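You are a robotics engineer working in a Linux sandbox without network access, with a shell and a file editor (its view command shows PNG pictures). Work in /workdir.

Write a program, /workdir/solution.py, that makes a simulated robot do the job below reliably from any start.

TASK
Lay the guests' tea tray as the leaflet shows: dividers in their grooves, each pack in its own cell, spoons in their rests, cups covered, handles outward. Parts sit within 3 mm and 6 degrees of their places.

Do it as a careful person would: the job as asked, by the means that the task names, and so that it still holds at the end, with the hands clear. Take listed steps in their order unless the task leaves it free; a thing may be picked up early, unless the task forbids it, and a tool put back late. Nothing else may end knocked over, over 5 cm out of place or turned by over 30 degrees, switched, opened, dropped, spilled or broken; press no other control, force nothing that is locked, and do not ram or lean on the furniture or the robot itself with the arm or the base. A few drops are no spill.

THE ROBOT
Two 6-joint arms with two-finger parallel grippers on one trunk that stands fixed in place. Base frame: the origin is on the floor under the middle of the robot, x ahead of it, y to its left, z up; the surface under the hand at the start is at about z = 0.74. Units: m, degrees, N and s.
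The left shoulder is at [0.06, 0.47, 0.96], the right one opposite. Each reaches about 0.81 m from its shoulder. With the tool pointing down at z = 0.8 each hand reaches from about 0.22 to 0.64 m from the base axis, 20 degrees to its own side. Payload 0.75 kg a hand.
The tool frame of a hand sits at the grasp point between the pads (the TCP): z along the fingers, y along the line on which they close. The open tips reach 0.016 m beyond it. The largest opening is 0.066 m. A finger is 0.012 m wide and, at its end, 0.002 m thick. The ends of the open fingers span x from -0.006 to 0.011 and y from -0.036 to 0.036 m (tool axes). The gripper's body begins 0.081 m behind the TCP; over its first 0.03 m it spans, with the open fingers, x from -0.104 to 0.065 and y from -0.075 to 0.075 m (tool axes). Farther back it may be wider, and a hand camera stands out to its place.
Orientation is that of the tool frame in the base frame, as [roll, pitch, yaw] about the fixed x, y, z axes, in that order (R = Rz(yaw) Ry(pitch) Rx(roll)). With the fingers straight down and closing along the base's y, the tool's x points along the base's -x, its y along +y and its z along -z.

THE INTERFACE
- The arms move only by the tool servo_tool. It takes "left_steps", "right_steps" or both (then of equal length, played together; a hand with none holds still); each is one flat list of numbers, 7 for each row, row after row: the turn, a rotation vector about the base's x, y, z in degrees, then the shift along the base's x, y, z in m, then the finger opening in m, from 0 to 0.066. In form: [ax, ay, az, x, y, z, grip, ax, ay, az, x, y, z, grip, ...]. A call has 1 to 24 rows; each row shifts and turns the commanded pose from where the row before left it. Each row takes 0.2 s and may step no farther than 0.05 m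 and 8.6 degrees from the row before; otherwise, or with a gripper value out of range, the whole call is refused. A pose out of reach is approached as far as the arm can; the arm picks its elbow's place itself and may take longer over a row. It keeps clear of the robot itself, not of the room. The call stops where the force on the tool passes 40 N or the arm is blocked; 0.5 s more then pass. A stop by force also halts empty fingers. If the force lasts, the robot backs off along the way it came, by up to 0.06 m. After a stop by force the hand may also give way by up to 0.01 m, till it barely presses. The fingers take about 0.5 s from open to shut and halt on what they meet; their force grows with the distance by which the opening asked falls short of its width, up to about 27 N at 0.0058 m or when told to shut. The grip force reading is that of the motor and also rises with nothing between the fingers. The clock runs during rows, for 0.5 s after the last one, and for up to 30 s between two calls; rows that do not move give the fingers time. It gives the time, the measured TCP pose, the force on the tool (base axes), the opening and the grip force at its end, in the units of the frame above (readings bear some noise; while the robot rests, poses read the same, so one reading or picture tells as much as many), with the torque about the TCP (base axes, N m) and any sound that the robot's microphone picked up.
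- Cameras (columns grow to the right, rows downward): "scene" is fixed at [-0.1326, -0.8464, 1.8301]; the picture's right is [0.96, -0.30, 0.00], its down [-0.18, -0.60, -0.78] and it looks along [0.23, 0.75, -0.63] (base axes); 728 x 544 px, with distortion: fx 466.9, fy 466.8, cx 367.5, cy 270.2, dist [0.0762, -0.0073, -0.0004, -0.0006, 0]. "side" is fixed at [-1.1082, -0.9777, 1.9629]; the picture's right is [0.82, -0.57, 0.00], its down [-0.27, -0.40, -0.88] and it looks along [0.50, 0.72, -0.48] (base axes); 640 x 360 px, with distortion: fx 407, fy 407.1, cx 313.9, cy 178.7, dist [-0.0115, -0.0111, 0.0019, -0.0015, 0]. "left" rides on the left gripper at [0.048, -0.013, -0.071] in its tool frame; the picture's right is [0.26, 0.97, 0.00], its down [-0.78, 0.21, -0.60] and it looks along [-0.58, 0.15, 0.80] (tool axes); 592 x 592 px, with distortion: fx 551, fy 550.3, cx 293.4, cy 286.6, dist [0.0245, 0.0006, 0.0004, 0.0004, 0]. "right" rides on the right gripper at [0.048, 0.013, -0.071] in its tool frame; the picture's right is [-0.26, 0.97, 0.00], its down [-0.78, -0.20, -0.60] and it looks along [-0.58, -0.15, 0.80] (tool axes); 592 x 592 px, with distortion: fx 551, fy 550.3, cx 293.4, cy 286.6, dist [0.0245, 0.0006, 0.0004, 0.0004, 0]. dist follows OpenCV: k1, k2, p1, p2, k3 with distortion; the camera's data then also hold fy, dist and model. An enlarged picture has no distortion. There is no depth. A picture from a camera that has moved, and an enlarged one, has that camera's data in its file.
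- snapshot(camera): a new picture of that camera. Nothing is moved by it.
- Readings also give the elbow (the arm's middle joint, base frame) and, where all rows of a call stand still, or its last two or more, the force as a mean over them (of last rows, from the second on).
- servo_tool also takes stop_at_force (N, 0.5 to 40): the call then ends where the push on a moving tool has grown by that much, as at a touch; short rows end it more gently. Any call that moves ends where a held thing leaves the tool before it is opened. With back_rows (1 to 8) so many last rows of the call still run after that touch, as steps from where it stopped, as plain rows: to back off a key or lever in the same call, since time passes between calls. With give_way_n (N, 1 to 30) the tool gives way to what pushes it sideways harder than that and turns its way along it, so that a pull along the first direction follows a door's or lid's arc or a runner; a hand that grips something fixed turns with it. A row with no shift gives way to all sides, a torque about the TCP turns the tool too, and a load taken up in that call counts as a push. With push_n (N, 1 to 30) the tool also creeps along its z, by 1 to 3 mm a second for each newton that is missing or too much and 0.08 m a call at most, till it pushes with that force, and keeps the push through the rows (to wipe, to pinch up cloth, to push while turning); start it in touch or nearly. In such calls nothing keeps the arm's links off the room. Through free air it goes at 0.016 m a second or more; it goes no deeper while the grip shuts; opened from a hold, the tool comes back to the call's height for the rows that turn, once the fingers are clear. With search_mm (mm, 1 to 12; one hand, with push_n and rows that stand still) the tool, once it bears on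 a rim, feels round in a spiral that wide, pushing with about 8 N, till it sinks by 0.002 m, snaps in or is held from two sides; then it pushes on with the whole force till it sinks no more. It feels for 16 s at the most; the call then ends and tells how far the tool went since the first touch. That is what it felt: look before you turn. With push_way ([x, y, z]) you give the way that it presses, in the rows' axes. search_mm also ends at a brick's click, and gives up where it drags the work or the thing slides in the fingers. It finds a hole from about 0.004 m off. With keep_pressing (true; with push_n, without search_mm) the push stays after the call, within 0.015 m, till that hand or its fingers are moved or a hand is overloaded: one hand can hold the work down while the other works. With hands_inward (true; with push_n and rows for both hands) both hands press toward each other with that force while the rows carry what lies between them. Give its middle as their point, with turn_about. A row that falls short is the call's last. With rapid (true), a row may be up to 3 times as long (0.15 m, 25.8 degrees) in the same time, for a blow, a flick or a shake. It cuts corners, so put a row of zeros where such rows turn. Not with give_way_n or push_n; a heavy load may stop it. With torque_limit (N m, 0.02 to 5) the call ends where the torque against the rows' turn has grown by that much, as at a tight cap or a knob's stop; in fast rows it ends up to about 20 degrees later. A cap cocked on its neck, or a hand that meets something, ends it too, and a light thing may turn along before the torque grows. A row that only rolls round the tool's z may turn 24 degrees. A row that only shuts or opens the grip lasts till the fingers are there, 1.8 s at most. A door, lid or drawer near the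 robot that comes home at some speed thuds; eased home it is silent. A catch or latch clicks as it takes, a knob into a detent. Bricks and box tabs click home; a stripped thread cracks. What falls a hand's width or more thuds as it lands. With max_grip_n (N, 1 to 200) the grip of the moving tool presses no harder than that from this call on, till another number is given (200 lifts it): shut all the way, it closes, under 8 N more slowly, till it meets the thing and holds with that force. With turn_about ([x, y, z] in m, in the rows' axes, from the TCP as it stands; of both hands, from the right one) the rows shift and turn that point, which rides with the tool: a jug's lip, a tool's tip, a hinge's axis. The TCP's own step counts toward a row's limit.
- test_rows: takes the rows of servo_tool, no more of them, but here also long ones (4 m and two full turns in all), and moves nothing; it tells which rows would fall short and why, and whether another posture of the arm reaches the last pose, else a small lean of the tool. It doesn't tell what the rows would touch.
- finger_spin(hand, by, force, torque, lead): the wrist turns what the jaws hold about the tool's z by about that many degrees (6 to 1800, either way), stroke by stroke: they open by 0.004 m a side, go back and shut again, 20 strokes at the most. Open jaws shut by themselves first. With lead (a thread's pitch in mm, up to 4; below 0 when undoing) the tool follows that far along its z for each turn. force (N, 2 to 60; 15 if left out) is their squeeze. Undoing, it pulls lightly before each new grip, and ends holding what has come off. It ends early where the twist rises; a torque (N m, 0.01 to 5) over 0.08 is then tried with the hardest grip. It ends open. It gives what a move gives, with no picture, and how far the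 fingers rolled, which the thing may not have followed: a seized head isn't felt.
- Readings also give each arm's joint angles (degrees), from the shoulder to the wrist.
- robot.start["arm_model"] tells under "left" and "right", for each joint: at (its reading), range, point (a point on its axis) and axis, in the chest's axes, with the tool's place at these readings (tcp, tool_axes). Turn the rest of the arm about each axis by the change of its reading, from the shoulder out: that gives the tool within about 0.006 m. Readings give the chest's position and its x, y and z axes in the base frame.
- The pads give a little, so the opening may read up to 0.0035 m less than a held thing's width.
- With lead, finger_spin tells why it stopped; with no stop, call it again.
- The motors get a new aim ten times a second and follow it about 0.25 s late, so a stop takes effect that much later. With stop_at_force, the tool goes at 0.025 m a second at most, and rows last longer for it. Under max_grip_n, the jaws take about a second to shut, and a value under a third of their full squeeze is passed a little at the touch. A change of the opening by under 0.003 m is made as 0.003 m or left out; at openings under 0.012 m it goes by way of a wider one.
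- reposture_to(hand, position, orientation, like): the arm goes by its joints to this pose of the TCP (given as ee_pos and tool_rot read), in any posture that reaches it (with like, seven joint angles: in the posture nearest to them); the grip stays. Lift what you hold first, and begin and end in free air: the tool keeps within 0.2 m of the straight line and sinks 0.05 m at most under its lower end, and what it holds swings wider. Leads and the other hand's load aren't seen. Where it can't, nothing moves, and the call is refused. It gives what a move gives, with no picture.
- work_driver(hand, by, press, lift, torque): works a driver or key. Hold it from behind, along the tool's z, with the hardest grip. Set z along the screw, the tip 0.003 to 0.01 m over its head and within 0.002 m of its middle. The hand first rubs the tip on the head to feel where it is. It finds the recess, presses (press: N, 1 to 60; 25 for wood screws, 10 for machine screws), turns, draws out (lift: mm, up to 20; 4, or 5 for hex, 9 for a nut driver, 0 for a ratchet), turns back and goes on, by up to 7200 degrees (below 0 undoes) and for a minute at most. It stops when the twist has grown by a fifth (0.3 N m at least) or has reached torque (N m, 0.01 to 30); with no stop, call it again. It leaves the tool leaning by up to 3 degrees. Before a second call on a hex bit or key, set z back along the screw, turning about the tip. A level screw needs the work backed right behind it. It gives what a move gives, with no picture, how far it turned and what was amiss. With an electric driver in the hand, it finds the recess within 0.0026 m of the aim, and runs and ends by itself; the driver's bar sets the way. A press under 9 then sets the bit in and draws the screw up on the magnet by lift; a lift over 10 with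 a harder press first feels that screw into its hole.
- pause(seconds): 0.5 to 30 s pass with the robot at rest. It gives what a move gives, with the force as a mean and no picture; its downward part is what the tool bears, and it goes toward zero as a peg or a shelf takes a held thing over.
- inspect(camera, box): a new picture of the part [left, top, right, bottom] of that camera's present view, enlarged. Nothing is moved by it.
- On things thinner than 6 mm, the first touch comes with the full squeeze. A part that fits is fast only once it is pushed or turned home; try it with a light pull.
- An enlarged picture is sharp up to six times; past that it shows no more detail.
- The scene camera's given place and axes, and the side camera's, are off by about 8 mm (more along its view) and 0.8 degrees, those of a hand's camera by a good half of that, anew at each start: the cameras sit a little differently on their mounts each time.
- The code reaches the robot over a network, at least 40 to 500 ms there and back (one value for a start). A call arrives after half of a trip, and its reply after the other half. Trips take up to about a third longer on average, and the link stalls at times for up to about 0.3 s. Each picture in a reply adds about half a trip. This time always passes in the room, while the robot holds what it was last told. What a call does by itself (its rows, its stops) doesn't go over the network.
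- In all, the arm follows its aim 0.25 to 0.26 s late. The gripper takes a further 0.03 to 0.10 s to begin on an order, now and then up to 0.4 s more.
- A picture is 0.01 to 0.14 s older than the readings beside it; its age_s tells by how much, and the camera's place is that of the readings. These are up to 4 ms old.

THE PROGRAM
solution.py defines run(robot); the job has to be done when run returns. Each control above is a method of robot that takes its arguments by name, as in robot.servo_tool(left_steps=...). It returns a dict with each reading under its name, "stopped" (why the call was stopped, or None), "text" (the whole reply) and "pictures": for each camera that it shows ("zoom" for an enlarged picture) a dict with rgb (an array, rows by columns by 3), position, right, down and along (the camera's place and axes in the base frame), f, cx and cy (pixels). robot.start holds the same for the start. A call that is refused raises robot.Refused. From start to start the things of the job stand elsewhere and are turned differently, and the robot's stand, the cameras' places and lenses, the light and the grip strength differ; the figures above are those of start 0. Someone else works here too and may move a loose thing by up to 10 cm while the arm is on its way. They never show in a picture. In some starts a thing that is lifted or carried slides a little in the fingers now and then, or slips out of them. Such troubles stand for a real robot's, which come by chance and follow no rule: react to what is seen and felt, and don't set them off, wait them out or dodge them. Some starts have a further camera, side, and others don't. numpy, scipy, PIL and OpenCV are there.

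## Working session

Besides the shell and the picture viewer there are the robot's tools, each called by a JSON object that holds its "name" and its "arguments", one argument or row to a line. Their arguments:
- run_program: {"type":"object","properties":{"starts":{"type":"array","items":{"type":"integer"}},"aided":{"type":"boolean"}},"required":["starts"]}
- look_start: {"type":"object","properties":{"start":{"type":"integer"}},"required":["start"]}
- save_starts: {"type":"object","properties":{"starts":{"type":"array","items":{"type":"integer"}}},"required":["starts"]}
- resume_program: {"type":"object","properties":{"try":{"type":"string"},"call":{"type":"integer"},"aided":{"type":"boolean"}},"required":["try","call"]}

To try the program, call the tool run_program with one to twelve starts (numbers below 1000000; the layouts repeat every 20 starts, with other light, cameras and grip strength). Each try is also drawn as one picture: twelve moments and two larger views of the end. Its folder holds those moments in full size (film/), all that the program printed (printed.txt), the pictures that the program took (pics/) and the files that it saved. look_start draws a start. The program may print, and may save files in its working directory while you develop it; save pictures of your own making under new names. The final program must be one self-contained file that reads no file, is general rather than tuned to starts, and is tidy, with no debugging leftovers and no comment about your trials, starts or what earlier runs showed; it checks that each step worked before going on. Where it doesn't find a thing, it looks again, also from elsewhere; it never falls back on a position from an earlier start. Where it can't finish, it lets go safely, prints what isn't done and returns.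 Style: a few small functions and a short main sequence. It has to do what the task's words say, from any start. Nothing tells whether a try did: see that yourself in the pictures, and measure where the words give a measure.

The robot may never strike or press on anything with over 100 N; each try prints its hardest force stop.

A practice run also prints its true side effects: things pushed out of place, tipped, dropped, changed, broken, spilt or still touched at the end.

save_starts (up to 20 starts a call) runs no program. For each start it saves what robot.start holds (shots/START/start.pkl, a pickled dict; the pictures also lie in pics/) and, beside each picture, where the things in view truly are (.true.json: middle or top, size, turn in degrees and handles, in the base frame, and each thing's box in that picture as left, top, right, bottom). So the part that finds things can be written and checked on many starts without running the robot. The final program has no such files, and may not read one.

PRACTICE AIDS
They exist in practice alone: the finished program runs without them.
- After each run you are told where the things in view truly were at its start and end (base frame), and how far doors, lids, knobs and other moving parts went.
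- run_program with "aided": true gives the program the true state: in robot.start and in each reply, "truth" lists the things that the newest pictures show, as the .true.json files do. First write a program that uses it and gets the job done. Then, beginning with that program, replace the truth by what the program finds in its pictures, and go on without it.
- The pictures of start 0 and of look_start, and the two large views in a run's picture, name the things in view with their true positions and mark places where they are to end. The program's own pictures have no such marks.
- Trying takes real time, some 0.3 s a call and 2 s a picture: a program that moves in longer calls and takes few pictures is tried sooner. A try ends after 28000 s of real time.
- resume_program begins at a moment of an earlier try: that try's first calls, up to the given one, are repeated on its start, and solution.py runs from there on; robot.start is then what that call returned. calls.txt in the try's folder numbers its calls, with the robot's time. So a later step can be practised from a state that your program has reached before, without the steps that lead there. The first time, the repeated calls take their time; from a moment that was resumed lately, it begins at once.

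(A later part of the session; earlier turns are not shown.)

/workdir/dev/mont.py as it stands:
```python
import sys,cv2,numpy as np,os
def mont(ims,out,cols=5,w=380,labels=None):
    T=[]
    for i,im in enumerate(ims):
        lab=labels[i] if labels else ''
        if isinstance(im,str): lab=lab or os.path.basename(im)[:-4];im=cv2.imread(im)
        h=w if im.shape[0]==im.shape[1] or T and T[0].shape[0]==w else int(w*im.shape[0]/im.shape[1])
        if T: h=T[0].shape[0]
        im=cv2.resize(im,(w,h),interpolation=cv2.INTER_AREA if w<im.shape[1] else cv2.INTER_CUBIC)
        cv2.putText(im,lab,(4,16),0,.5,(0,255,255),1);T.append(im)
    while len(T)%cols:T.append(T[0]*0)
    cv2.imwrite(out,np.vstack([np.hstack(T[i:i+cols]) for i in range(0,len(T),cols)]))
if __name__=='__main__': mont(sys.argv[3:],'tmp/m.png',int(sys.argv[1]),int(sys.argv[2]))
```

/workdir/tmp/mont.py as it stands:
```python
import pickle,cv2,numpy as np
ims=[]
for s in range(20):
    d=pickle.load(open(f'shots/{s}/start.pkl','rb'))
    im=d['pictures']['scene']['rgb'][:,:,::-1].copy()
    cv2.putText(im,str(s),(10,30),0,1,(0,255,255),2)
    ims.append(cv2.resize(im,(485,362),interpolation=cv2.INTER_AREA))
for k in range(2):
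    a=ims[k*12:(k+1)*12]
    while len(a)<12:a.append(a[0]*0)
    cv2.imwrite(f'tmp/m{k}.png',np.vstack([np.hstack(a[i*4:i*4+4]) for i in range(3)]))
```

```bash
cd /workdir && cat src/g_find.py src/h_plan.py
```

```text
# ---------------------------------------------------------------- finding the parts

class Kind:
    """What parts of one kind share.

    rests: the ways it can lie. twins: its symmetry. squeeze: the grip's force. rim: how far it goes into its place.
    holds: grips as width, headings of the closing line, the point pinched (millimetres) and a cost.
    """

    def __init__(self, shape, rests, twins, squeeze, rim, holds):
        self.shape, self.rests, self.twins = shape, np.array(rests), np.array(twins)
        self.squeeze, self.rim, self.holds = squeeze, rim * MM, holds
        low, high = shape.corners.min(0), shape.corners.max(0)
        self.middle = np.array([0, 0, high[2] / 2])
        cloud = np.random.default_rng(0).uniform(low, high, (1500, 3))
        self.inside = cloud[shape.depth(cloud) > 0][:120]


UPRIGHT, HALF_TURNS, ANY_TURN = np.eye(4), turn("z", [0, 180]), turn("z", range(0, 360, 15))
DIVIDERS = Kind(DIVIDER, [turn("y", 90)], [*HALF_TURNS, *HALF_TURNS @ shift(z=48 * MM) @ turn("y", 180)], 27, 30,
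                [(56.5, [0], (0, 0, 41), 0), (56.5, [0], (0, 0, 44), 0.5)])
PACKS = Kind(PACK, [UPRIGHT, turn("y", 90), turn("x", 90)], HALF_TURNS, 20, 48,
             [(48, [0], (0, 0, 50), 0), (48, [0], (0, 0, 58), 0.3), (32, [90], (0, 0, 52), 1), (32, [90], (0, 0, 60), 1.3),
              (48, [0], (0, 0, 33), 0.5)])
BOTTLES = Kind(BOTTLE, [UPRIGHT, turn("y", 90)], ANY_TURN, 27, 10, [(52.2, [0], (0, 0, 85), 0), (30, [0], (0, 0, 135), 2)])
MILKS = Kind(MILK, [UPRIGHT, turn("y", 80), turn("y", 180)], ANY_TURN, 14, 10, [(34.5, [0], (0, 0, 19), 0), (34.5, [0], (0, 0, 23), 0.4)])
SPOONS = Kind(SPOON, [UPRIGHT], [UPRIGHT], 27, 6,
              [(8.6, [90, 270], (0, y, 3), cost) for y, cost in ((0, 0), (-10, 0.2), (-22, 0.8))])
CUPS = Kind(CUP, [UPRIGHT, turn("x", 90)], [UPRIGHT], 27, 10, [(60, range(0, 360, 15), (0, 0, 52), 0)])
COVERS = Kind(COVER, [UPRIGHT, turn("y", 140)], ANY_TURN, 27, 6, [(16, [0], (0, 0, 22), 0), (16, [0], (0, 0, 25), 0.5)])

Step = collections.namedtuple("Step", "names kind colours side places")


def places(*rows):
    return [shift(x * MM, y * MM, z * MM) @ turn("z", yaw) for x, y, z, yaw in rows]


STEPS = [  # the leaflet's steps; places in the tray's frame
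    Step(["divider"] * 3, DIVIDERS, ["wood"] * 3, "left", places(*[(x, 76, 20, 0) for x in (-114, -76, -38)])),
    Step(["green tea", "breakfast tea", "coffee", "sugar"], PACKS, ["green", "red", "purple", "yellow"], "left",
         places(*[(x, 76, 20, 0) for x in (-133, -95, -57, -19)])),
    Step(["bottle"], BOTTLES, ["blue and white"], "right", places((110, 68, 10, 0))),
    Step(["milk"] * 2, MILKS, ["blue and white"] * 2, "left", places((0, -18, 10, 0), (0, -78, 10, 0))),
    Step(["spoon"] * 2, SPOONS, ["white"] * 2, "right", places((-50, -45.5, 32, 0), (50, -45.5, 32, 0))),
    Step(["cup"] * 2, CUPS, ["white"] * 2, "right", places((-108, -40, 10, 180), (108, -40, 10, 0))),
    Step(["cover"] * 2, COVERS, ["teal"] * 2, "right", places((-108, -40, 70, 0), (108, -40, 70, 0)))]


def likely_spots(kind, colour, views, points, others):
    """Where a patch of the colour and of about the part's size stands out, the clearest first."""
    spots = []
    for rest in kind.rests[:2]:
        height, size = np.ptp(moved(rest, kind.inside)[:, 2]) * 0.6, np.sqrt(kind.inside[:, :2].var(0).mean()) / 0.005
        capped = colour == "blue and white" and rest[2, 2] == 1
        share = np.float32(votes(views, "blue" if capped else colour, points + (0, 0, 2 * kind.middle[2] if capped else height)))
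        contrast = cv2.GaussianBlur(share, (0, 0), 0.7 * size) - cv2.GaussianBlur(share, (0, 0), 2 * size)
        peaks = (contrast == cv2.dilate(contrast, np.ones((7, 7)))) & (contrast > 0.04)
        spots += zip(contrast[peaks] * (1 + capped), points[peaks])
    kept = []
    for _, spot in sorted(spots, key=lambda s: -s[0]):
        taken = any(shape.depth(moved(inv(T), spot + np.outer((0.01, 0.025), (0, 0, 1)))).max() > -4 * MM for shape, T, _ in others)
        if not taken and all(norm(spot - other) > 0.012 for other in kept):
            kept.append(spot)
    return kept


def apart(kind, A, B):
    """How far the shape moves from one pose to another, its symmetry aside."""
    return norm(moved(A @ kind.twins, kind.inside[:30]) - moved(B, kind.inside[:30])).mean(-1).min()


def distinct(kind, poses):
    kept = []
    for T in poses:
        if all(apart(kind, T, other) > 3 * MM for other in kept):
            kept.append(T)
    return kept


def best_views(views, point, count):
    """Near views of a point, from directions well apart."""
    views, chosen = [v for v in views if v.shows(v.project(point + 0.015 * np.r_[np.eye(3), -np.eye(3)])).all()], []
    while views and len(chosen) < count:
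        rays = np.array([view.pose[:3, 3] - point for view in chosen + views])
        gaps = norm(unit(rays[len(chosen):, None]) - unit(rays[:len(chosen)])).min(1, initial=1)
        chosen.append(views.pop(np.argmax((0.15 + gaps) / norm(rays[len(chosen):]))))
    return chosen


def turned_to_handle(T, views, others):
    def likeness(T):
        edges = fit(CUP_HANDLE, T, views, (1.5,), spread((0.1, 0.1, 3), 0.1), [*others, (CUP, T, -2 * MM)])[1]
        return edges + 0.5 * votes(views, "white", moved(T, CUP_HANDLE.corners[::6])).mean()
    return max(T @ turn("z", range(0, 360, 8)), key=likeness)


def turned_to_label(T, views, others):
    """A pack bears its lettering on the upper half of its narrow faces."""
    def lettering(T):
        total = 0.0
        for view, s in itertools.product(views, (-1, 1)):
            face = T @ shift(y=s * 24 * MM) @ turn("x", 90)
            points, eye = moved(face, grid((-0.012, 0.0121), (0.037, 0.0591), 0.001)), view.pose[:3, 3]
            hidden = any(shape.hides(moved(inv(at), points[::6, ::6].reshape(-1, 3)), moved(inv(at), eye[None])[0], 0).any() for shape, at, _ in others)
            if unit(eye - face[:3, 3]) @ T[:3, 1] * s > 0.15 and view.shows(view.project(points)).all() and not hidden:
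                patch = cv2.remap(view.rgb, np.float32(view.project(points)), None, cv2.INTER_LINEAR).mean(2)
                total += (patch - cv2.blur(patch, (7, 1))).std() / (patch.mean() + 10)
        return total
    return max(T, T @ shift(z=66 * MM) @ turn("x", 180), key=lettering)


def likeness(kind, colour, views, T, edges):
    return edges * np.sqrt(votes(views, colour, moved(T, kind.inside)).mean())


def identify(kind, colour, all_views, spot, others):
    """The part's best pose near a spot on the ground, with a score from its edges and its colour."""
    views = best_views(all_views, spot + kind.middle / 2, 5)
    if len(views) < 2:
        return 0.0, None
    stencils = [view.stencil(colour) for view in views]
    T = (turn("z", range(0, 360, 30))[:, None] @ kind.rests).reshape(-1, 4, 4) @ shift(*-kind.middle)
    poses = distinct(kind, shift(spot[0], spot[1], spot[2] - moved(T, kind.shape.corners)[..., 2].min(1)) @ T)
    plain = fit(kind.shape, poses[0], views, (8, 6, 4), spread(4, 6), others)[0]
    for pictures, reaches, keep in ((stencils, (10, 7, 4), 10), (stencils, (4, 2), 6), (views, (4, 2, 1, 1), 1)):
        fits = sorted((fit(kind.shape, T, pictures, reaches, spread(6, 6), others) for T in poses), key=lambda f: -f[1])
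        poses = distinct(kind, [f[0] for f in fits])[:keep] + [plain]
    views, T = best_views(all_views, spot + kind.middle / 2, 9), poses[0]
    if kind is CUPS:
        T = turned_to_handle(T, views, others)
    if kind is PACKS:
        T = turned_to_label(T, views, others)
    T, score, _ = fit(kind.shape, T, views, (2, 1, 1), spread(4, 3), others)
    return likeness(kind, colour, views, T, score), T


# ---------------------------------------------------------------- grips, obstacles and plans

PINCH = np.array([4.5, 0, 8]) * MM
BACK, SPARE, CARRY_COST = 0.07, 11, 4.0
MARGINS, BEYOND_EDGE = (1, 3, 6, 10, 16), 0.002


def skin(hulls, step):
    """Points spread over the surfaces of convex pieces."""
    points = []
    for hull in hulls:
        planes = ConvexHull(hull).equations
        axes = [np.linspace(a, b, int((b - a) / step) + 2) for a, b in zip(hull.min(0), hull.max(0))]
        p = np.stack(np.meshgrid(*axes), -1).reshape(-1, 3)
        p = p[abs((p @ planes[:, :3].T + planes[:, 3]).max(1)) < 0.7 * step]
        for _ in range(3):
            beyond = p @ planes[:, :3].T + planes[:, 3]
            p = p - planes[beyond.argmax(1), :3] * beyond.max(1)[:, None]
        points.append(p)
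    return np.vstack(points)


@functools.cache
def hand(gap):
    """Points on the hand with its fingers this many millimetres apart."""
    hulls = fingers(gap).hulls
    return np.vstack([skin(hulls[::2], 6 * MM), skin(hulls[1::2], 14 * MM), skin(PALM.hulls, 22 * MM)])


def opening(width):
    return min(66, round(width + SPARE))


@functools.cache
def grips(kind):
    """Tool poses in the part's frame at which the hand clears the part, with their widths and costs."""
    rows = []
    for (width, azimuths, point, cost), lean in itertools.product(kind.holds, range(-128, 129, 8)):
        for azimuth in azimuths:
            G = shift(*np.multiply(point, MM)) @ turn("z", azimuth) @ turn("y", 180 + lean) @ shift(*-PINCH)
            points = hand(opening(width))
            if (kind.shape.depth(moved(G, points)) < np.where(points[:, 2] > -0.04, -1 * MM, -5 * MM)).all():
                rows.append((G, width, cost))
    return [np.array(column) for column in zip(*rows)]


def cells(points):
    return np.clip((points[..., :2] - np.array(AREA)[:, 0]) / MM, 0, np.ptp(AREA, axis=1) / MM - 2).round().astype(np.int32)


def paint(heights, things):
    for hull in sorted((moved(T, hull) for shape, T in things for hull in shape.hulls), key=lambda h: h[:, 2].max()):
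        cv2.fillConvexPoly(heights, cv2.convexHull(cells(hull)[:, ::-1]), hull[:, 2].max())
    return heights


def disc(radius):
    return cv2.getStructuringElement(cv2.MORPH_ELLIPSE, (2 * radius + 1,) * 2)


def bare_ground(views, things):
    """Heights without the job's things: whatever else is not seen to be table counts as an obstacle."""
    points = grid(*AREA, 4 * MM, TABLE)
    size = np.round(np.ptp(AREA, axis=1)[::-1] / MM).astype(int)
    unknown = cv2.resize(np.float32(votes(views, "table", points)), size) < 0.2
    known = cv2.dilate(paint(np.zeros(unknown.shape, np.float32), things), disc(12)) > 0
    x = AREA[0][0] + np.arange(size[1])[:, None] * MM
    other = cv2.morphologyEx(np.uint8(unknown & ~known), cv2.MORPH_OPEN, disc(9))
    front = percentile_filter((x * other * (x < 0.33)).max(0), 65, 400)
    return np.float32(TABLE + np.where(x <= front, BEYOND_EDGE, other * np.interp(x, (0.7, 0.8), (0.022, 0.12))))


class Terrain:
    """The heights of all that stands on the table, and the same grown by each margin."""

    def __init__(self, ground, things):
        self.heights = paint(ground.copy(), things)
        self.grown = np.array([cv2.dilate(self.heights, disc(m)) + np.float32(m * MM) for m in MARGINS])

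    def clear(self, points, level):
        at = cells(points)
        return (points[..., 2] > self.grown[level, at[..., 0], at[..., 1]]).all(-1)

    def crowding(self, tools, points):
        """The cost of the hand's nearness to other things; its tips may come nearest."""
        level, cost = np.digitize(-points[:, 2], (0.0, 0.05)), np.zeros(len(tools))
        for first in range(0, len(tools), 200):
            body = moved(tools[first:first + 200], points)
            passed = sum(self.clear(body, level + k) for k in range(3))
            cost[first:first + 200] = np.array([np.inf, 1.2, 0.3, 0])[passed]
        return cost

    def level_spots(self, tray, radius, spacing):
        """Places where a part of this radius (millimetres) can stand for a while, densest between the arms."""
        heights = self.heights[::3, ::3].copy()
        for x, y, r in RECESSES:
            cv2.circle(heights, cells(moved(tray, np.array([[x, y, 0]]) * MM))[0, ::-1] // 3, r // 3 + 1, 0, -1)
        low, high = cv2.erode(heights, disc(radius // 3)), cv2.dilate(heights, disc(radius // 3 + 2))
        level = (high - low < MM) & (abs(high[..., None] - (TABLE, BOARD, TABLE + 0.02)) < 0.5 * MM).any(-1)
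        points = np.c_[np.argwhere(level) * 3 * MM + np.array(AREA)[:, 0], high[level]]
        points = points[(points[:, 0] > 0.26) & (points[:, 0] < 0.58) & (abs(points[:, 1]) < 0.5)]
        spots = []
        while len(points):
            spots.append(points[norm(points[:, :2] - (0.3, 0)).argmin()])
            points = points[norm(points - spots[-1]) > spacing * (1 + 6 * abs(spots[-1][1]))]
        return shift(*np.reshape(spots, (-1, 3)).T)


def reach_cost(arm, tools):
    """The cost of the arm's posture at each tool pose: infinite where it cannot work there."""
    lean = 180 - tilt(tools)
    near = (lean < 62) & (norm(tools[..., :3, 3] - HAND * tools[..., :3, 2] - shoulder(arm.side)) < UPPER + FORE + 0.02)
    T, cost = tools[near], np.full(lean.shape, np.inf)
    q = arm.solve(T)
    room = np.min([slack(q), slack(arm.solve(T @ shift(z=-BACK))), slack(arm.solve(shift(z=0.05) @ T)) + 4], 0)
    posture = 8 / (np.maximum(room, 0) + 2) + (q[:, 3] / 90) ** 2 + 0.4 * (q[:, 5] / 120) ** 2
    cost[near] = np.where(room > 1, (lean[near] / 35) ** 2 + posture, np.inf)
    return cost


def grip_costs(arm, kind, poses, terrain):
    """The cost of each grip of each of a part's symmetric twins at each pose."""
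    holds, widths, costs = grips(kind)
    tools = poses[:, None, None] @ kind.twins[:, None] @ holds
    cost = reach_cost(arm, tools) + costs
    for width in set(widths):
        open_to = np.isfinite(cost) & (widths == width)
        cost[open_to] += terrain.crowding(tools[open_to], hand(opening(width)))
    return cost


def possible_stops(kind, start, vacant, tray, terrain):
    """Poses in which a part can be put down on its way: vacant places of its kind, and level ground."""
    stops = [T @ turn("z", yaw) for T in vacant for yaw in (range(0, 360, 30) if kind is CUPS else [0])]
    if kind in (DIVIDERS, SPOONS):
        return stops
    lying = np.argmax([((rest @ kind.twins)[:, 2, :3] @ start[2, :3]).max() for rest in kind.rests])
    for rest in kind.rests[sorted({0, lying})]:
        corners = moved(rest, kind.shape.corners - kind.middle)
        attitude = shift(z=-corners[:, 2].min()) @ rest @ shift(*-kind.middle)
        yaws = range(0, 360 // len(kind.twins) if rest[2, 2] == 1 else 360, 30)
        radius = int(np.percentile(norm(corners[:, :2]), 40) / MM)
        spots = terrain.level_spots(tray, radius, 0.02 if len(yaws) == 1 else 0.035)
        stops += list((spots[:, None] @ turn("z", yaws) @ attitude).reshape(-1, 4, 4))
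    upper = kind.shape.corners[kind.shape.corners[:, 2] > 0.014]
    return [T for T in stops if kind is not CUPS or terrain.clear(moved(T, upper), 0)]


Carry = collections.namedtuple("Carry", "cost arm start grip width end final")


def plan_carry(arms, kind, start, goal, stops, terrain):
    """The first carry on the cheapest way to the goal, which may lead over stops to change grip or hand."""
    rolls = np.array([0, -12, 12, -24, 24] if kind is SPOONS else [0])  # a spoon let go aslant drops flat
    poses = np.array([start, goal, *stops])[:, None] @ shift(z=abs(rolls) * MM / 12) @ turn("y", rolls)
    costs = np.array([[grip_costs(arm, kind, T, terrain) for T in poses] for arm in arms]) + (rolls[:, None, None] / 18) ** 2
    picks, puts = costs[:, :, 0].min(2), costs.min((2, 3))
    to_go = np.r_[np.inf, 0, np.full(len(stops), np.inf)]
    for _ in range(2):
        onward = (puts + to_go[:, None]).min(1, keepdims=True)
        to_go[2:] = (picks + onward).min((0, 2))[2:] + CARRY_COST
    total = picks[:, :1] + puts + to_go[:, None]
    a, s, g = np.unravel_index(total.argmin(), total.shape)
    roll, twin = divmod(costs[a, s, :, :, g].argmin(), len(kind.twins))
    return Carry(total.min(), arms[a], start @ kind.twins[costs[a, 0, 0, :, g].argmin()], grips(kind)[0][g], grips(kind)[1][g],
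                 poses[s, roll] @ kind.twins[twin], s == 1)


def route(arm, goal, terrain, body):
    """Joint waypoints to a tool pose: up as far as need be, across, and down."""
    last = arm.solve(goal)
    for up, down in sorted(itertools.product((0, 0.03, 0.06, 0.1, 0.14, 0.19), repeat=2), key=sum):
        corners = [np.clip(arm.solve(shift(z=dz) @ T), np.add(JOINT_LOW, 2), np.add(JOINT_HIGH, -2)) for dz, T in ((up, arm.tool), (down, goal))]
        elbow, wrist, read = links(arm.side, np.linspace(*corners, 30))
        forearm = np.linspace(elbow[:, :3, 3], wrist[:, :3, 3], 20, axis=1) - (0, 0, 0.035)
        points = np.hstack([moved(arm.true(read), body), forearm])
        if terrain.clear(points - (0, 0, 0.008), -1).all():
            break
    return corners[:up > 0] + corners[1:][:down > 0] + [last]


def tray_costs(arms, trays):
    """How awkward the whole job is for each pose of the tray, if each step's parts come from its usual side."""
    total = np.zeros(len(trays))
    for step in STEPS:
        tools = np.array(step.places)[:, None, None] @ step.kind.twins[:, None] @ grips(step.kind)[0]
        steep = 180 - tilt(tools[0]) < (45 if len(step.kind.twins) < 5 else 30)
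        cost = {arm.side: np.array([reach_cost(arm, T @ tools[:, steep]).min(1) for T in trays]) for arm in arms}
        own = cost.pop(step.side)
        over = cost.popitem()[1] + CARRY_COST + (own.min(1, keepdims=True) if step.kind in (DIVIDERS, SPOONS) else 2)
        total += np.minimum(np.minimum(own, over), 40).sum(1)
    return total


def better_tray_pose(arms, tray, terrain):
    """Where to draw the tray so that the arms reach its places; it stays if little is gained."""
    outline, trays, prices = skin(TRAY.hulls[:1], 10 * MM) * (1, 1, 0), [tray], [0]
    for dx, dy in itertools.product(np.arange(0, -0.24, -0.015), np.arange(-0.12, 0.121, 0.015)):
        way, length = shift(*np.linspace((0, 0), (dx, dy), 10)[2:].T) @ tray, np.hypot(dx, dy)
        at = cells(moved(way, outline))
        free = (terrain.grown[1, at[..., 0], at[..., 1]] < TABLE + 0.006).all()
        overhang = (terrain.heights[at[-1, :, 0], at[-1, :, 1]] > TABLE + MM).mean()
        if length > 0.03 and free and overhang < 0.1:
            trays.append(way[-1])
            prices.append(3 + 2 * (length > 0.048) + 15 * length + 100 * overhang)
    return trays[np.argmin(tray_costs(arms, trays) + prices)]
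```

```bash
cd /workdir && cat src/b_shape.py src/c_view.py dev/debug.py dev/off.py
```

```text
# ---------------------------------------------------------------- shapes

def edge(a, b, n1, n2, sharp=True, step=4.0):
    """Samples of an edge as rows of point, direction, the two faces' normals and sharpness."""
    a, b = np.array(a, float), np.array(b, float)
    count = max(1, int(norm(b - a) / step))
    along = (np.arange(count)[:, None] + 0.5) / count
    return np.c_[(a + along * (b - a)) * MM, np.tile(np.r_[unit(b - a), n1, n2, sharp], (count, 1))]


def convex(corners, sharp=True, step=4.0):
    hull, rows = ConvexHull(corners), []
    for face, k in itertools.product(range(len(hull.simplices)), range(3)):
        other = hull.neighbors[face, k]
        m, n = hull.equations[[face, other], :3]
        if face < other and m @ n < 0.999:
            rows.append(edge(*hull.points[np.delete(hull.simplices[face], k)], m, n, sharp, step))
    return np.vstack(rows), hull.points * MM


def block(x0, x1, y0, y1, z0, z1, step=4.0):
    return convex(list(itertools.product((x0, x1), (y0, y1), (z0, z1))), step=step)


def lathe(*profile, at=np.eye(4), facets=40):
    """A round body from (radius, height) points that run from its foot over its outside."""
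    line = np.array([(r, 0, z) for r, z in profile], float)
    normals = np.cross((0, 1, 0), unit(np.diff(line, axis=0)))
    rings = [np.r_[p * MM, 0, 1, 0, m, n, m @ n < 0.8] for p, m, n in zip(line[1:-1], normals, normals[1:])]
    half = turn("z", 180 / facets)[:3, :3]
    ribs = [edge(a, b, half @ n, n @ half, False) for a, b, n in zip(line, line[1:], normals) if abs(n[2]) < 0.99]
    rows = np.vstack(rings + ribs)
    turns = turn("z", np.arange(facets) * 360 / facets)
    rows = np.vstack([placed(at @ T, rows) for T in turns])
    return rows, moved(at @ turns[::2], line * MM).reshape(-1, 3)


def rod(a, b, radius):
    """A tube between two points (x, z) of the plane y = 0."""
    d = np.subtract(b, a)
    at = shift(a[0] * MM, 0, a[1] * MM) @ turn("y", np.degrees(np.arctan2(*d)))
    rows, corners = lathe((0, 0), (radius, 0), (radius, norm(d)), (0, norm(d)), at=at, facets=12)
    return rows[rows[:, 12] == 0], corners


def ring(x, y, z, radius, upright=False):
    """A circular edge on a level face, or on an upright round one."""
    normal = (1, 0, 0) if upright else (0, 0, 1)
    row = np.r_[radius * MM, 0, 0, 0, 1, 0, normal, normal, 1][None]
    return np.vstack([placed(shift(x * MM, y * MM, z * MM) @ turn("z", a), row) for a in range(0, 360, 9)])


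def placed(T, rows):
    vectors = rows[:, :12].reshape(-1, 4, 3) @ T[:3, :3].T
    vectors[:, 0] += T[:3, 3]
    vectors[:, 1] = unit(vectors[:, 1])
    return np.c_[vectors.reshape(-1, 12), rows[:, 12]]


class Shape:
    """A union of convex pieces: its edge samples, and the corners and planes of each piece."""

    def __init__(self, *pieces, marks=()):
        self.hulls = [corners[ConvexHull(corners).vertices] for _, corners in pieces]
        planes = [np.unique(ConvexHull(h).equations.round(6), axis=0) for h in self.hulls]
        self.planes, self.firsts = np.vstack(planes), np.cumsum([0] + [len(p) for p in planes[:-1]])
        self.corners = np.vstack(self.hulls)
        self.radius = norm(self.corners).max()
        rows = np.vstack([rows for rows, _ in pieces])
        p, m, n = rows[:, :3], rows[:, 6:9] * MM / 5, rows[:, 9:12] * MM / 5
        filled = sum(self.depth(p + step) > 0 for step in (m + n, m - n, n - m))
        self.edges = np.vstack([rows[(filled % 2 == 0) | (abs((m * n).sum(1)) > 1e-9)], *marks])

    def depth(self, points):
        """How far points lie inside the shape (negative: outside)."""
        beyond = points @ self.planes[:, :3].T + self.planes[:, 3]
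        return -np.maximum.reduceat(beyond, self.firsts, axis=1).min(1)

    def hides(self, points, eye, margin):
        """Which points the shape, grown by the margin, hides from the eye."""
        a = points @ self.planes[:, :3].T + self.planes[:, 3] - margin
        b = self.planes[:, :3] @ eye + self.planes[:, 3] - margin
        cross = a / (a - b + 1e-12)
        enters = np.maximum.reduceat(np.where(a > 0, np.where(b > 0, 2, cross), 0), self.firsts, axis=1)
        leaves = np.minimum.reduceat(np.where(b > 0, cross, 1), self.firsts, axis=1)
        return (enters < leaves).any(1)


def spoon_rests(xs, ys, z):
    pieces = []
    for x, y in itertools.product(xs, ys):
        pieces.append(block(x - 10.3, x + 10.3, y - 3, y + 3, z, z + 12, 3))
        pieces += [block(x + 6.4 * s, x + 10.3 * s, y - 3, y + 3, z + 12, z + 18, 3) for s in (-1, 1)]
    return pieces


def tray_shape():
    pieces = [block(-170, 170, -120, 120, 0, 20, 7), *spoon_rests((-50, 50), (-29, -90), 20)]
    for s in (-1, 1):
        pieces += [block(-170, 170, 114 * s, 120 * s, 20, 26, 7), block(164 * s, 170 * s, -114, 114, 20, 26, 7),
                   block(-156, 4, 76 + 29 * s, 76 + 33 * s, 20, 50, 5), block(-76 + 74 * s, -76 + 80 * s, 47, 105, 20, 50, 5)]
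        pieces += [block(a, b, 76 + 25 * s, 76 + 29 * s, 20, 50)
                   for a, b in ((-150, -116.5), (-111.5, -78.5), (-73.5, -40.5), (-35.5, -2))]
    return Shape(*pieces, marks=[ring(x, y, 20, r) for x, y, r in RECESSES])


def finger(s, gap):
    """The outline of a finger's blade, then the bulge behind it."""
    blade = [(x, y, 15) for x in (-0.3, 9.5) for y in (-0.2, 1.6)] + [(x, y, -35) for x in (-18.7, 19.2) for y in (5, 24.3)]
    bulge = [(x * k, y, z) for k in (-1, 1) for y in (5, 24.5) for x, z in ((18, -29), (29, -35), (33, -46), (21, -76))]
    rows, corners = convex([(x, s * (y + gap / 2), z) for x, y, z in blade], False, 1.0)
    return (rows[rows[:, 2] > -0.026], corners), (rows[:0], np.array([(x, s * (y + gap / 2), z) for x, y, z in bulge]) * MM)


@functools.cache
def fingers(gap):
    return Shape(*finger(-1, gap), *finger(1, gap))


RECESSES = (110, 68, 27), (108, -40, 31), (-108, -40, 31), (0, -18, 17), (0, -78, 17)
HANDLE = [rod(a, b, 3.5) for a, b in itertools.pairwise(((29, 22), (43, 25), (49, 32), (49, 51), (43, 57), (29, 57)))]
BOWL = shift(0, 41 * MM) @ np.diag([1, 17.5 / 12, 1, 1])
TRAY = tray_shape()
RACK_BOARD = Shape(block(-120, 120, -150, 150, 0, 8, 7), block(-100, 100, -37, 37, 8, 24, 5))
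SPOON_BOARD = Shape(block(-120, 120, -150, 150, 0, 8, 7), *spoon_rests((-90, -35), (-120, -59), 8))
DIVIDER = Shape(block(-1.85, 1.85, -28.25, 28.25, 0, 48, 3))
PACK = Shape(block(-16, 16, -24, 24, 0, 66, 3))
MILK = Shape(lathe((0, 0), (13.9, 0), (17, 26.4), (0, 26.4)), lathe((0, 26.4), (18.5, 26.4), (18.5, 27.3), (0, 27.3)))
BOTTLE = Shape(lathe((0, 0), (26.1, 0), (26.1, 100), (14, 126), (0, 126)), lathe((0, 128), (15, 128), (15, 142), (0, 142)),
               marks=[ring(0, 0, 40.5, 26.1, True), ring(0, 0, 85.5, 26.1, True)])
SPOON = Shape(block(-4.3, 4.3, -58, 24, 0, 3, 3), lathe((0, -1), (6, -1), (12, 3.5), (0, 3.5), at=BOWL))
CUP_HANDLE = Shape(*HANDLE)
CUP = Shape(lathe((0, 0), (30, 0), (30, 66), (0, 66)), *HANDLE, marks=[ring(0, 0, 66, 26.5)])
COVER = Shape(lathe((0, 0), (25, 0), (25, 6), (0, 6)), lathe((0, 6), (31, 6), (31, 8.5), (8, 12.5), (0, 12.5)),
              lathe((0, 12.5), (8, 12.5), (8, 26), (7, 28.8), (0, 28.8)))
PALM = Shape(block(-22, 22, -75, 75, -100, -76), block(38, 66, -24, 24, -94, -69), block(-114, -35, -36, 36, -141, -98),
             block(-38, 38, -38, 38, -228, -100))


# ---------------------------------------------------------------- fitting shapes to pictures

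COLOURS = {  # hue and saturation, each from and to
    "wood": (14, 50, 0.22, 1), "table": (75, 170, 0.08, 0.5), "white": (0, 360, 0, 0.3),
    "green": (110, 160, 0.55, 1), "red": (-15, 16, 0.65, 1), "purple": (250, 300, 0.35, 1),
    "yellow": (42, 58, 0.65, 1), "teal": (160, 192, 0.25, 1), "blue": (203, 245, 0.28, 1)}


class View:
    """A picture with the pose of its camera."""

    def __init__(self, picture):
        self.rgb = np.ascontiguousarray(picture["rgb"], np.uint8)
        axes = np.array([picture["right"], picture["down"], picture["along"]]).T
        self.read = self.pose = pose(Rotation.from_matrix(axes).as_matrix(), picture["position"])
        self.focal = np.array([picture["f"], picture.get("fy", picture["f"])])
        self.centre = np.array([picture["cx"], picture["cy"]])
        self.lens = np.array(picture.get("dist", np.zeros(5)))
        self.blind, self.maps, self.inner_edges = np.zeros(self.rgb.shape[:2], np.uint8), {}, True

    def project(self, points):
        c = moved(inv(self.pose), points)
        xy = np.clip(c[..., :2] / np.maximum(c[..., 2:], 1e-4), -3, 3)
        r, (k1, k2, p1, p2, _) = (xy * xy).sum(-1, keepdims=True), self.lens
        return (xy * (1 + k1 * r + k2 * r * r + 2 * xy @ [[p2], [p1]]) + r * (p2, p1)) * self.focal + self.centre

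    def mask(self, shape, T, margin):
        """Marks the pixels that a shape near the camera covers."""
        size = np.array(self.blind.shape[::-1])
        grid = np.stack(np.meshgrid(*[np.arange(1.5, n, 4) for n in size]), -1)
        xy = (grid.reshape(-1, 2) - self.centre) / self.focal
        xy /= 1 + self.lens[0] * (xy * xy).sum(1, keepdims=True)
        C = inv(T) @ self.pose
        hidden = shape.hides(moved(C, np.c_[xy, np.ones(len(xy))]), C[:3, 3], margin)
        self.blind = cv2.dilate(cv2.resize(np.uint8(hidden.reshape(grid.shape[:2])), size), np.ones((5, 5)))

    def shows(self, pixels):
        size = np.array(self.blind.shape[::-1])
        at = np.clip(pixels, 0, size - 1).astype(int)
        return ((pixels > 4) & (pixels < size - 5)).all(-1) & (self.blind[at[..., 1], at[..., 0]] == 0)

    def coloured(self, colour):
        """Which pixels have a colour, at half the picture's size."""
        if colour not in self.maps:
            small = cv2.pyrDown(self.rgb).astype(np.float32) / self.arm.cast
            hue, saturation, value = cv2.split(cv2.cvtColor(small, cv2.COLOR_RGB2HSV))
            for name, (a, b, low, high) in COLOURS.items():
                self.maps[name] = ((hue - a) % 360 <= b - a) & (saturation >= low) & (saturation <= high) & (value > 14)
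            self.maps["white"] &= ~self.maps["table"]
            self.maps["blue and white"] = self.maps["blue"] | self.maps["white"]
        return self.maps[colour]

    def stencil(self, colour):
        """This view with nothing in it but the outlines of one colour."""
        view = copy.copy(self)
        view.rgb = cv2.cvtColor(cv2.pyrUp(cv2.medianBlur(60 * np.uint8(self.coloured(colour)), 3)), cv2.COLOR_GRAY2RGB)
        view.inner_edges = False
        return view

    def sample(self, image, points):
        """A half-size image's values where points appear, and whether they are in view."""
        pixels = self.project(points)
        seen = self.shows(pixels)
        at = (pixels * seen[..., None] / 2 + 0.5).astype(int)
        return image[at[..., 1], at[..., 0]] * seen, seen

    def outline(self, shape, T, others=()):
        """The visible edge samples of a shape: points in its frame, pixels and pixel normals."""
        eye, e = (inv(T) @ self.pose)[:3, 3], shape.edges
        a, b = (((eye - e[:, :3]) * e[:, k:k + 3]).sum(1) > 0 for k in (6, 9))
        e = e[np.where((e[:, 12] > 0) & self.inner_edges, a | b, a != b)]
        e = e[self.shows(self.project(moved(T, e[:, :3])))]
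        e = e[~shape.hides(e[:, :3], eye, -0.4 * MM)]
        for other, at, margin in others:
            back = inv(at)
            e = e[~other.hides(moved(back @ T, e[:, :3]), (back @ self.pose)[:3, 3], margin)]
        pixels = self.project(moved(T, e[:, :3]))
        along = unit(self.project(moved(T, e[:, :3] + 1e-4 * e[:, 3:6])) - pixels)
        return e[:, :3], pixels, along[:, ::-1] * (-1, 1)

    def nearest_edges(self, pixels, normals, reach):
        """Offset along each normal to the likeliest edge, and that edge's clarity (0 to 1)."""
        half = int(3 * reach + 3)
        steps, side = np.arange(-half, half + 1), normals[:, None, ::-1] * (1, -1)
        lines = pixels[:, None] + steps[:, None] * normals[:, None]
        strips = [cv2.remap(self.rgb, (lines + k * side).astype(np.float32), None, cv2.INTER_LINEAR,
                            borderMode=cv2.BORDER_REPLICATE).astype(np.float32) for k in (-2.6, -1.3, 0, 1.3, 2.6)]
        mean = sum(strips) / 5
        across = norm(mean[:, 2:] - mean[:, :-2])
        lengthwise = norm(strips[0] + strips[1] - strips[3] - strips[4])[:, 2:-2] / 2
        before, here, after = across[:, :-2], across[:, 1:-1], across[:, 2:]
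        contrast = np.maximum(here - 0.5 * lengthwise, 0) / (mean[:, 2:-2].mean(2) + 25)
        clarity = ((here >= after) & (here > before)) * contrast ** 2 / (contrast ** 2 + 0.15 ** 2)
        at = np.arange(len(pixels)), (clarity * np.exp(-0.3 * (steps[2:-2] / reach) ** 2)).argmax(1)
        fine = 0.5 * (before - after)[at] / ((before + after - 2 * here)[at] - 1e-6)
        return steps[2:-2][at[1]] + np.clip(fine, -0.5, 0.5), clarity[at]

    def sensitivity(self, T, points, normals):
        """How a twist of the pose T moves its points along their pixel normals."""
        C = inv(self.pose) @ T
        c, n = moved(C, points), normals * self.focal
        g = np.c_[n / c[:, 2:], -(n * c[:, :2]).sum(1) / c[:, 2] ** 2] @ C[:3, :3]
        return np.c_[np.cross(points, g), g]


def fit(shape, start, views, reaches, freedom, others=()):
    """Fits a pose to the pictures' edges, coarse to fine. Gives pose, share of edges met, information."""
    T, prior = start, np.diag(freedom ** -2.0)
    for reach in reaches:
        rows = []
        for view in views:
            points, pixels, normals = view.outline(shape, T, others)
            if len(points):
                rows.append(np.c_[view.sensitivity(T, points, normals), np.array(view.nearest_edges(pixels, normals, reach)).T])
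        if not rows:
            return start, 0.0, prior
        rows = np.vstack(rows)
        J, offset, clarity, x = rows[:, :6], rows[:, 6], rows[:, 7], np.zeros(6)
        for _ in range(4):
            weight = clarity / (1 + ((offset - J @ x) / (0.8 * reach)) ** 2) ** 2 / reach ** 2
            information = J.T @ (J * weight[:, None]) + prior
            x = np.linalg.solve(information, J.T @ (weight * offset) - prior @ untwist(inv(start) @ T))
        T = T @ twist(x)
    return T, (clarity * np.exp(-0.5 * ((offset - J @ x) / reach) ** 2)).sum() / (len(rows) + 15), information



def votes(views, colour, points):
    """For each point, the share of the views in which it shows the colour."""
    hits, seen = np.sum([view.sample(view.coloured(colour), points) for view in views], 0)
    return hits / (seen + 0.5)


import pickle as _pk, time as _tm, traceback as _tb
np.set_printoptions(precision=3, suppress=True, linewidth=200)
class Recorder:
    def __init__(s, robot):
        s.r, s.Refused, s.start, s.f, s.n, s.truth = robot, robot.Refused, robot.start, open('log.pkl', 'wb'), 0, robot.start.get('truth')
        s.keep('start', {}, robot.start)
    def keep(s, name, k, r):
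        d = {a: b for a, b in r.items() if a != 'pictures'}
        d['pictures'] = {c: {a: b for a, b in p.items() if a != 'rgb'} for c, p in r.get('pictures', {}).items()}
        s.last = d; s.time = d.get('time_s', s.__dict__.get('time', 0)); s.truth = d.get('truth', s.truth)
        _pk.dump((name, k, d), s.f); s.f.flush()
    def __getattr__(s, name):
        def call(**k):
            s.n += 1
            try: r = getattr(s.r, name)(**k)
            except s.Refused as e:
                _pk.dump((name, k, {'refused': str(e)}), s.f); raise
            s.keep(name, k, r); return r
        return call
_run = run
def run(robot):
    global REC
    REC = robot if 'replay' in dir(type(robot)) else Recorder(robot)
    try: _run(REC)
    except Exception: note('CRASH', _tb.format_exc()); print('CRASH', _tb.format_exc().splitlines()[-1])
    try: REC.snapshot(camera='scene')
    except Exception: pass
    import resource; print('cpu %.0f s, %d MB' % (_tm.process_time(), resource.getrusage(0).ru_maxrss / 1024))

def state(job):
    return dict(fixtures=[T for _, T in job.fixtures], parts=[(p.name, p.pose, p.place) for p in job.parts], arms=[(a.errors, a.mount, getattr(a, 'cast', None), a.angles) for a in job.arms], ground=None if getattr(job, 'kept', 0) else (setattr(job, 'kept', job.ground is not None) or job.ground))
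def note(*a):
    if a[0].startswith('   ') and not VERBOSE: return
    print('%4.0f' % REC.time, '#%d' % REC.n, *[('%.2f' % x if isinstance(x, (float, np.floating)) else np.round(x, 2) if isinstance(x, np.ndarray) else x) for x in a], file=NOTES, flush=True)
def dp(A, B):
    x = untwist(inv(A) @ B); return 'mm[%.1f %.1f %.1f] deg[%.1f %.1f %.1f]' % (*x[3:] * 1e3, *np.degrees(x[:3]))
def keep(name, *a):
    _pk.dump(('keep', name, a), REC.f); REC.f.flush()
VERBOSE = True
NOTES = open('notes.txt', 'w')
"""offline helpers on top of src/*"""
import sys,os,glob,json,pickle,time
sys.path.insert(0,'/workdir/dev')
from mont import mont
def src(*names):
    for n in names: exec(compile(open(n).read(),n,'exec'),globals())
note=keep=lambda *a:None
dp=lambda A,B:'mm%s deg%s'%((untwist(inv(A)@B)[3:]*1e3).round(1),np.degrees(untwist(inv(A)@B)[:3]).round(1))
src(*sorted(glob.glob('/workdir/src/[a-z]_*.py')))
np.set_printoptions(precision=3,suppress=True,linewidth=200)
def read_tool(r,side): return pose(Rotation.from_euler('xyz',r[side+'_tool_rot'],degrees=True).as_matrix(),r[side+'_ee_pos'])
def pic(f):
    c=json.load(open(f[:-3]+'json'));c['rgb']=cv2.imread(f)[...,::-1];return c
def load_old(run):
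    L=pickle.load(open(run+'/log.pkl','rb'));S=[l for l in L if l['kind']=='snap']
    fs=[f for f in sorted(glob.glob(run+'/pics/*.png')) if '/000_' not in f];vs=[]
    for l,f in zip(S,fs):
        v=View(pic(f));v.name=os.path.basename(f)[:-4];v.side=l['side'];v.tool=read_tool(l['arm'],v.side);v.width=l['arm'][v.side+'_width'];v.l=l;vs.append(v)
    return L,vs
def darkmask(vs):
    m=np.percentile([v.rgb.max(2) for v in vs],85,axis=0)<45
    m=cv2.dilate(cv2.morphologyEx(m.astype(np.uint8),cv2.MORPH_CLOSE,np.ones((41,41))),np.ones((13,13)))
    for v in vs: v.blind=m
def draw(v,items,s=1,box=None,gamma=.7,others=()):
    im=(255*(v.rgb[...,::-1]/255)**gamma).astype(np.uint8)
    x0,y0,w=(0,0,im.shape[0]) if box is None else box
    M=np.array([[s,0,-x0*s],[0,s,-y0*s]],float);im=cv2.warpAffine(im,M,(int(w*s*(im.shape[1]/im.shape[0] if box is None else 1)),int(w*s)),flags=cv2.INTER_CUBIC)
    for k,(sh,T) in enumerate(items):
        _,u,n=v.outline(sh,T,others)
        for p in (u-(x0,y0))*s: cv2.circle(im,tuple(np.int32(p*16)),15,[(0,255,255),(255,0,255),(0,0,255),(255,255,0)][k%4],-1,cv2.LINE_AA,4)
    return im
def crop(v,sh,T,size=400,pad=1.25,items=None,**k):
    u=v.project(moved(T,sh.corners));c=(u.min(0)+u.max(0))/2;w=(u.max(0)-u.min(0)).max()*pad
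    return cv2.resize(draw(v,[(sh,T)] if items is None else items,size/w,(c[0]-w/2,c[1]-w/2,w),**k),(size,size))

def calls(run):
    out=[]
    with open(run+'/log.pkl','rb') as f:
        while True:
            try: out.append(pickle.load(f))
            except EOFError: return out
def with_pics(run,i,r):
    r=dict(r);r['pictures']={c:dict(p,rgb=cv2.imread(f'{run}/pics/{i:03d}_{c}.png')[...,::-1]) for c,p in r.get('pictures',{}).items()};return r
class Snaps:
    """feeds the recorded snapshots of a run"""
    def __init__(s,run): s.run,s.C=run,calls(run);s.start=with_pics(run,0,s.C[0][2]);s.truth=s.start.get('truth')
    def views(s,arms,last=None):
        out=[]
        for i,(name,k,r) in enumerate(s.C[:last]):
            if 'left_ee_pos' in r:
                for a in arms.values(): a.take(r)
            if name=='snapshot' and k['camera'] in arms:
                s.snapshot=lambda camera:with_pics(s.run,i,r);v=arms[k['camera']].look();v.name=f'{i}{k["camera"][0]}';out.append(v)
        return out
    def truths(s):
        seen={}
        for _,_,r in s.C:
            for t in r.get('truth',[]): seen[t['name'],tuple(np.round(t['centre'],3))]=t
        return list(seen.values())
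def dataset(run):
    S=Snaps(run);arms={s:Arm(S,s) for s in SIGN};return S,arms,S.views(arms)

class Survey:
    """013 dataset: pictures only"""
    def __init__(s,n):
        s.n=n;s.run=f'/workdir/runs/013_start{n}';s.start=pickle.load(open(f'/workdir/shots/{n}/start.pkl','rb'))
        s.arms={k:Arm(s,k) for k in SIGN};s.views=[]
        for f in sorted(glob.glob(s.run+'/pics/*.png')):
            if '/000_' in f: continue
            side=f[:-4].split('_')[-1];s.snapshot=lambda camera:{'pictures':{side:pic(f)}}
            v=s.arms[side].look();v.name=os.path.basename(f)[:5];s.views.append(v)
        seen={}
        for f in glob.glob(f'/workdir/shots/{n}/pics/*.true.json'):
            d=json.load(open(f));d=d['things'] if isinstance(d,dict) else d
            for t in d: seen[t['name'],tuple(np.round(t['centre'],3))]=t
        s.truth=list(seen.values())
SET=[0,1,2,3,4,5,7,11,13,15,18]

def calibrated(n):
    S=Survey(n);S.F,A=pickle.load(open(f'/workdir/tmp/cal{n}.pkl','rb'))
    for a,x in zip(S.arms.values(),A): a.errors,a.mount,a.cast,a.lens.blind=x;a.lens.pose=a.mount
    for v in S.views: v.pose=v.arm.camera(v);v.blind=v.arm.lens.blind
    tr=[t for t in S.truth if t['name']=='tea tray'][0]
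    S.to_truth=shift(*tr['centre'][:2],TABLE)@turn('z',tr['yaw'])@inv(S.F[0][1])
    return S
```

```bash
cd /workdir && grep -E "CARRY|TROUBLE|REVIEW| off |lowered|located|pull|CRASH" runs/022_start2/notes.txt | cut -c1-170 | awk 'NR<=110'
```

```text
  74 #42  located green tea 0.62 [555.73 433.72 748.18] 0.45
  74 #42  located breakfast tea 0.61 [552.89 561.79 748.33] 0.13
  74 #42  located coffee 0.66 [586.79 377.94 747.96] 0.13
  74 #42  located sugar 0.69 [554.29 498.05 748.28] 0.51
  74 #42  located bottle 0.52 [ 492.71 -146.96  748.18] 0.20
  74 #42  located cup 0.55 [ 624.95 -299.36  746.44] 12.72
  74 #42  located cup 0.60 [ 571.31 -103.09  748.38] 0.39
  74 #42  located cover 0.50 [ 513.79 -256.39  748.76] 0.25
  74 #42  located cover 0.56 [ 333.68 -269.29  749.09] 0.19
  74 #42  located milk 0.62 [309.51 398.31 748.83] 0.37
  74 #42  located milk 0.55 [324.58 597.48 754.44] 80.31
  74 #42 pull [-45. -15.   0.]
  74 #42  pull grip left 9.84 [  55.82 -117.     35.6 ] 10.00
 114 #51  pulled [23.31 12.97  0.34] [10.2 -0.6  0. ]
 115 #52  pulled [16.35  9.86  0.51] [ 8.7 -3.6 -2.6]
 117 #53  pulled [15.86  9.86  0.16] [5.6 6.6 2.6]
 122 #57 REVIEW [ 0.28  0.6  -0.03  0.29]
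 134 #65 CARRY divider left 1.17 final [0.45 0.39] [0.52 0.16] lean [0.65 0.  ] 56.50
 167 #94   lowered to -0.33 try 1 mm[-0.8 0.6 -0.3] deg[-0.1 0.1 0.1]
 170 #97   off divider [-0.34 -0.11 -0.62] 0.34
 170 #97 CARRY divider left 1.15 final [0.45 0.54] [0.52 0.2 ] lean [0.09 0.  ] 56.50
 223 #143   lowered to -0.77 try 2 mm[-0.9 0.7 -0.8] deg[0.0 0.1 0.2]
 226 #146   off divider [-0.8  -0.36 -0.36] 0.25
 226 #146 CARRY divider left 1.16 final [0.45 0.46] [0.52 0.24] lean [0.87 0.  ] 56.50
 252 #169   lowered to -0.45 try 1 mm[-0.6 0.5 -0.5] deg[-0.1 0.1 0.1]
 255 #172   off divider [-0.59 -0.38 -0.23] 0.22
 255 #172 CARRY sugar left 0.97 final [0.55 0.5 ] [0.51 0.14] lean [0.51 0.  ] 48
 297 #204   lowered to -1.79 try 1 mm[-1.8 -0.3 -1.8] deg[0.1 0.2 0.1]
 300 #207   off sugar [-0.86 -0.91 -0.53] 0.51
 300 #207 CARRY coffee left 0.91 final [0.59 0.38] [0.52 0.18] lean [8.08 8.  ] 48
 336 #240   lowered to 2.66 try 1 mm[1.7 2.1 2.7] deg[0.5 -0.3 0.1]
 347 #253   lowered to -1.33 try 2 mm[-0.4 0.2 -1.3] deg[0.3 -0.0 0.0]
 349 #256   off coffee [-0.27 -0.53 -1.51] 0.14
 349 #256 CARRY breakfast tea left 1.01 final [0.55 0.56] [0.52 0.22] lean [8.12 8.  ] 48
 401 #299   lowered to -1.30 try 2 mm[-0.5 0.3 -1.3] deg[0.0 0.1 0.0]
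 404 #302   off breakfast tea [-1.22 -0.75 -0.74] 0.56
 404 #302 CARRY green tea left 1.02 final [0.56 0.43] [0.52 0.26] lean [7.73 8.  ] 48
 432 #329   lowered to 27.09 try 1 mm[0.5 3.1 27.1] deg[0.4 -0.3 -0.1]
 446 #344   lowered to -1.73 try 2 mm[0.4 1.2 -1.7] deg[0.3 -0.1 0.0]
 448 #347   off green tea [-0.23 -0.22 -1.  ] 0.56
 448 #347 CARRY bottle right 1.70 final [ 0.49 -0.15] [0.5  0.01] lean [23.96 24.  ] 52.20
 492 #387   lowered to 0.11 try 2 mm[-1.1 -0.7 0.1] deg[-0.1 0.2 0.1]
 494 #390   off bottle [ 0.51 -0.23 -0.78] 0.93
 494 #390 CARRY milk left 1.61 final [0.31 0.4 ] [0.42 0.13] lean [0.37 0.  ] 34.50
 522 #411   lowered to 0.32 try 1 mm[0.2 0.6 0.3] deg[0.1 0.0 0.0]
 525 #414   off milk [ 0.69 -0.34  0.28] 0.17
 525 #414 CARRY milk left 5.72 final [0.32 0.6 ] [0.36 0.14] lean [34.3 48. ] 34.50
 554 #434   lowered to -1.02 try 1 mm[-1.2 -1.3 -1.0] deg[-0.4 0.1 -0.1]
 557 #437   off milk [-0.27 -0.52  0.26] 0.15
 557 #437 CARRY spoon right 8.23 stop [ 0.39 -0.1 ] [0.39 0.08] lean [15.88 19.91] 8.60
 603 #481   lowered to 0.73 try 3 mm[-1.2 -0.1 0.5] deg[-0.1 0.2 0.1]
 606 #484 CARRY spoon left 1.94 final [0.39 0.09] [0.4  0.18] lean [19.64 16.  ] 8.60
 635 #509   lowered to 0.21 try 1 mm[0.6 1.1 0.2] deg[0.3 -0.2 -0.1]
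 638 #512   off spoon [0.21 1.   1.75] 0.13
 638 #512 CARRY spoon right 2.77 final [ 0.39 -0.15] [0.39 0.08] lean [15.64 19.91] 8.60
 651 #521 TROUBLE in put stopped in row 5 (right hand): the held thing left the tool; the commanded pose is now the measured one 0.00
 654 #523 TROUBLE spoon it was not put down where it should be
 654 #523 REVIEW [ 0.24  0.5  -0.29 -0.01]
 666 #531 REVIEW [ 0.28  0.6  -0.03  0.29]
 687 #541 CARRY spoon right 2.57 final [ 0.39 -0.15] [0.39 0.08] lean [10.75 19.91] 8.60
 748 #601   lowered to 1.08 try 4 mm[-1.7 -1.2 0.7] deg[0.4 0.1 0.3]
 750 #604   off spoon [-1.33 -0.01  2.21] 11.86
 750 #604 CARRY spoon left 1.79 final [0.39 0.09] [0.39 0.08] lean [19.56 16.  ] 8.60
 776 #624   lowered to 0.37 try 1 mm[1.0 -1.5 0.4] deg[0.1 0.2 -0.1]
 778 #627   off spoon [-0.08  0.04  0.04] 0.94
 778 #627 CARRY cup right 6.17 stop [ 0.57 -0.1 ] [0.28 0.12] lean [15.61 16.  ] 60
 813 #643   lowered to 1.02 try 1 mm[-0.8 1.7 1.0] deg[0.3 0.3 0.4]
 816 #646 CARRY cup left 0.63 final [0.28 0.12] [0.41 0.24] lean [0.13 0.  ] 60
 837 #658 TROUBLE in put stopped in row 16 (left hand): the held thing left the tool; the commanded pose is now the measured one 0.00
 840 #660 TROUBLE cup it was not put down where it should be
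 840 #660 REVIEW [0.24 0.48 0.02 0.3 ]
 852 #668 REVIEW [ 0.28  0.6  -0.03  0.29]
 877 #676 REVIEW [0.24 0.48 0.02 0.3 ]
 895 #684 REVIEW [ 0.24  0.5  -0.13  0.27]
 918 #692 REVIEW [ 0.47  0.72 -0.13  0.27]
 942 #700 REVIEW [0.24 0.5  0.26 0.66]
 966 #708 REVIEW [0.47 0.72 0.26 0.66]
 991 #716 REVIEW [ 0.24  0.5  -0.52 -0.12]
1019 #725 REVIEW [ 0.47  0.72 -0.52 -0.12]
1036 #733 TROUBLE cup the cup was not found
1036 #733 REVIEW [ 0.24  0.51 -0.52 -0.35]
1055 #742 REVIEW [ 0.24  0.51 -0.52 -0.35]
1079 #751 REVIEW [ 0.24  0.5  -0.52 -0.12]
1098 #759 REVIEW [ 0.47  0.72 -0.52 -0.12]
1118 #767 REVIEW [ 0.24  0.5  -0.13  0.27]
1142 #777 REVIEW [ 0.47  0.72 -0.13  0.27]
1167 #785 REVIEW [0.24 0.5  0.26 0.66]
1195 #794 REVIEW [0.47 0.72 0.26 0.66]
1218 #802 TROUBLE cup the cup was not found
1218 #802 REVIEW [0.25 0.53 0.17 0.45]
1242 #810 REVIEW [0.25 0.53 0.17 0.45]
1269 #818 REVIEW [0.24 0.5  0.26 0.66]
1294 #826 REVIEW [ 0.24  0.5  -0.13  0.27]
1320 #834 REVIEW [0.47 0.72 0.26 0.66]
1345 #842 REVIEW [ 0.47  0.72 -0.13  0.27]
1368 #850 REVIEW [ 0.24  0.5  -0.52 -0.12]
1396 #859 REVIEW [ 0.47  0.72 -0.52 -0.12]
1413 #867 TROUBLE cup the cup was not found
1413 #867 REVIEW [ 0.24  0.51 -0.52 -0.35]
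1431 #876 REVIEW [ 0.24  0.51 -0.52 -0.35]
1452 #885 REVIEW [ 0.24  0.5  -0.52 -0.12]
1470 #893 REVIEW [ 0.47  0.72 -0.52 -0.12]
1488 #901 REVIEW [ 0.24  0.5  -0.13  0.27]
1510 #911 REVIEW [ 0.47  0.72 -0.13  0.27]
1536 #919 REVIEW [0.24 0.5  0.26 0.66]
1563 #928 REVIEW [0.47 0.72 0.26 0.66]
1588 #936 TROUBLE cup the cup was not found
1588 #936 REVIEW [0.25 0.53 0.17 0.45]
1609 #944 REVIEW [0.25 0.53 0.17 0.45]
1630 #952 REVIEW [0.24 0.5  0.26 0.66]
```

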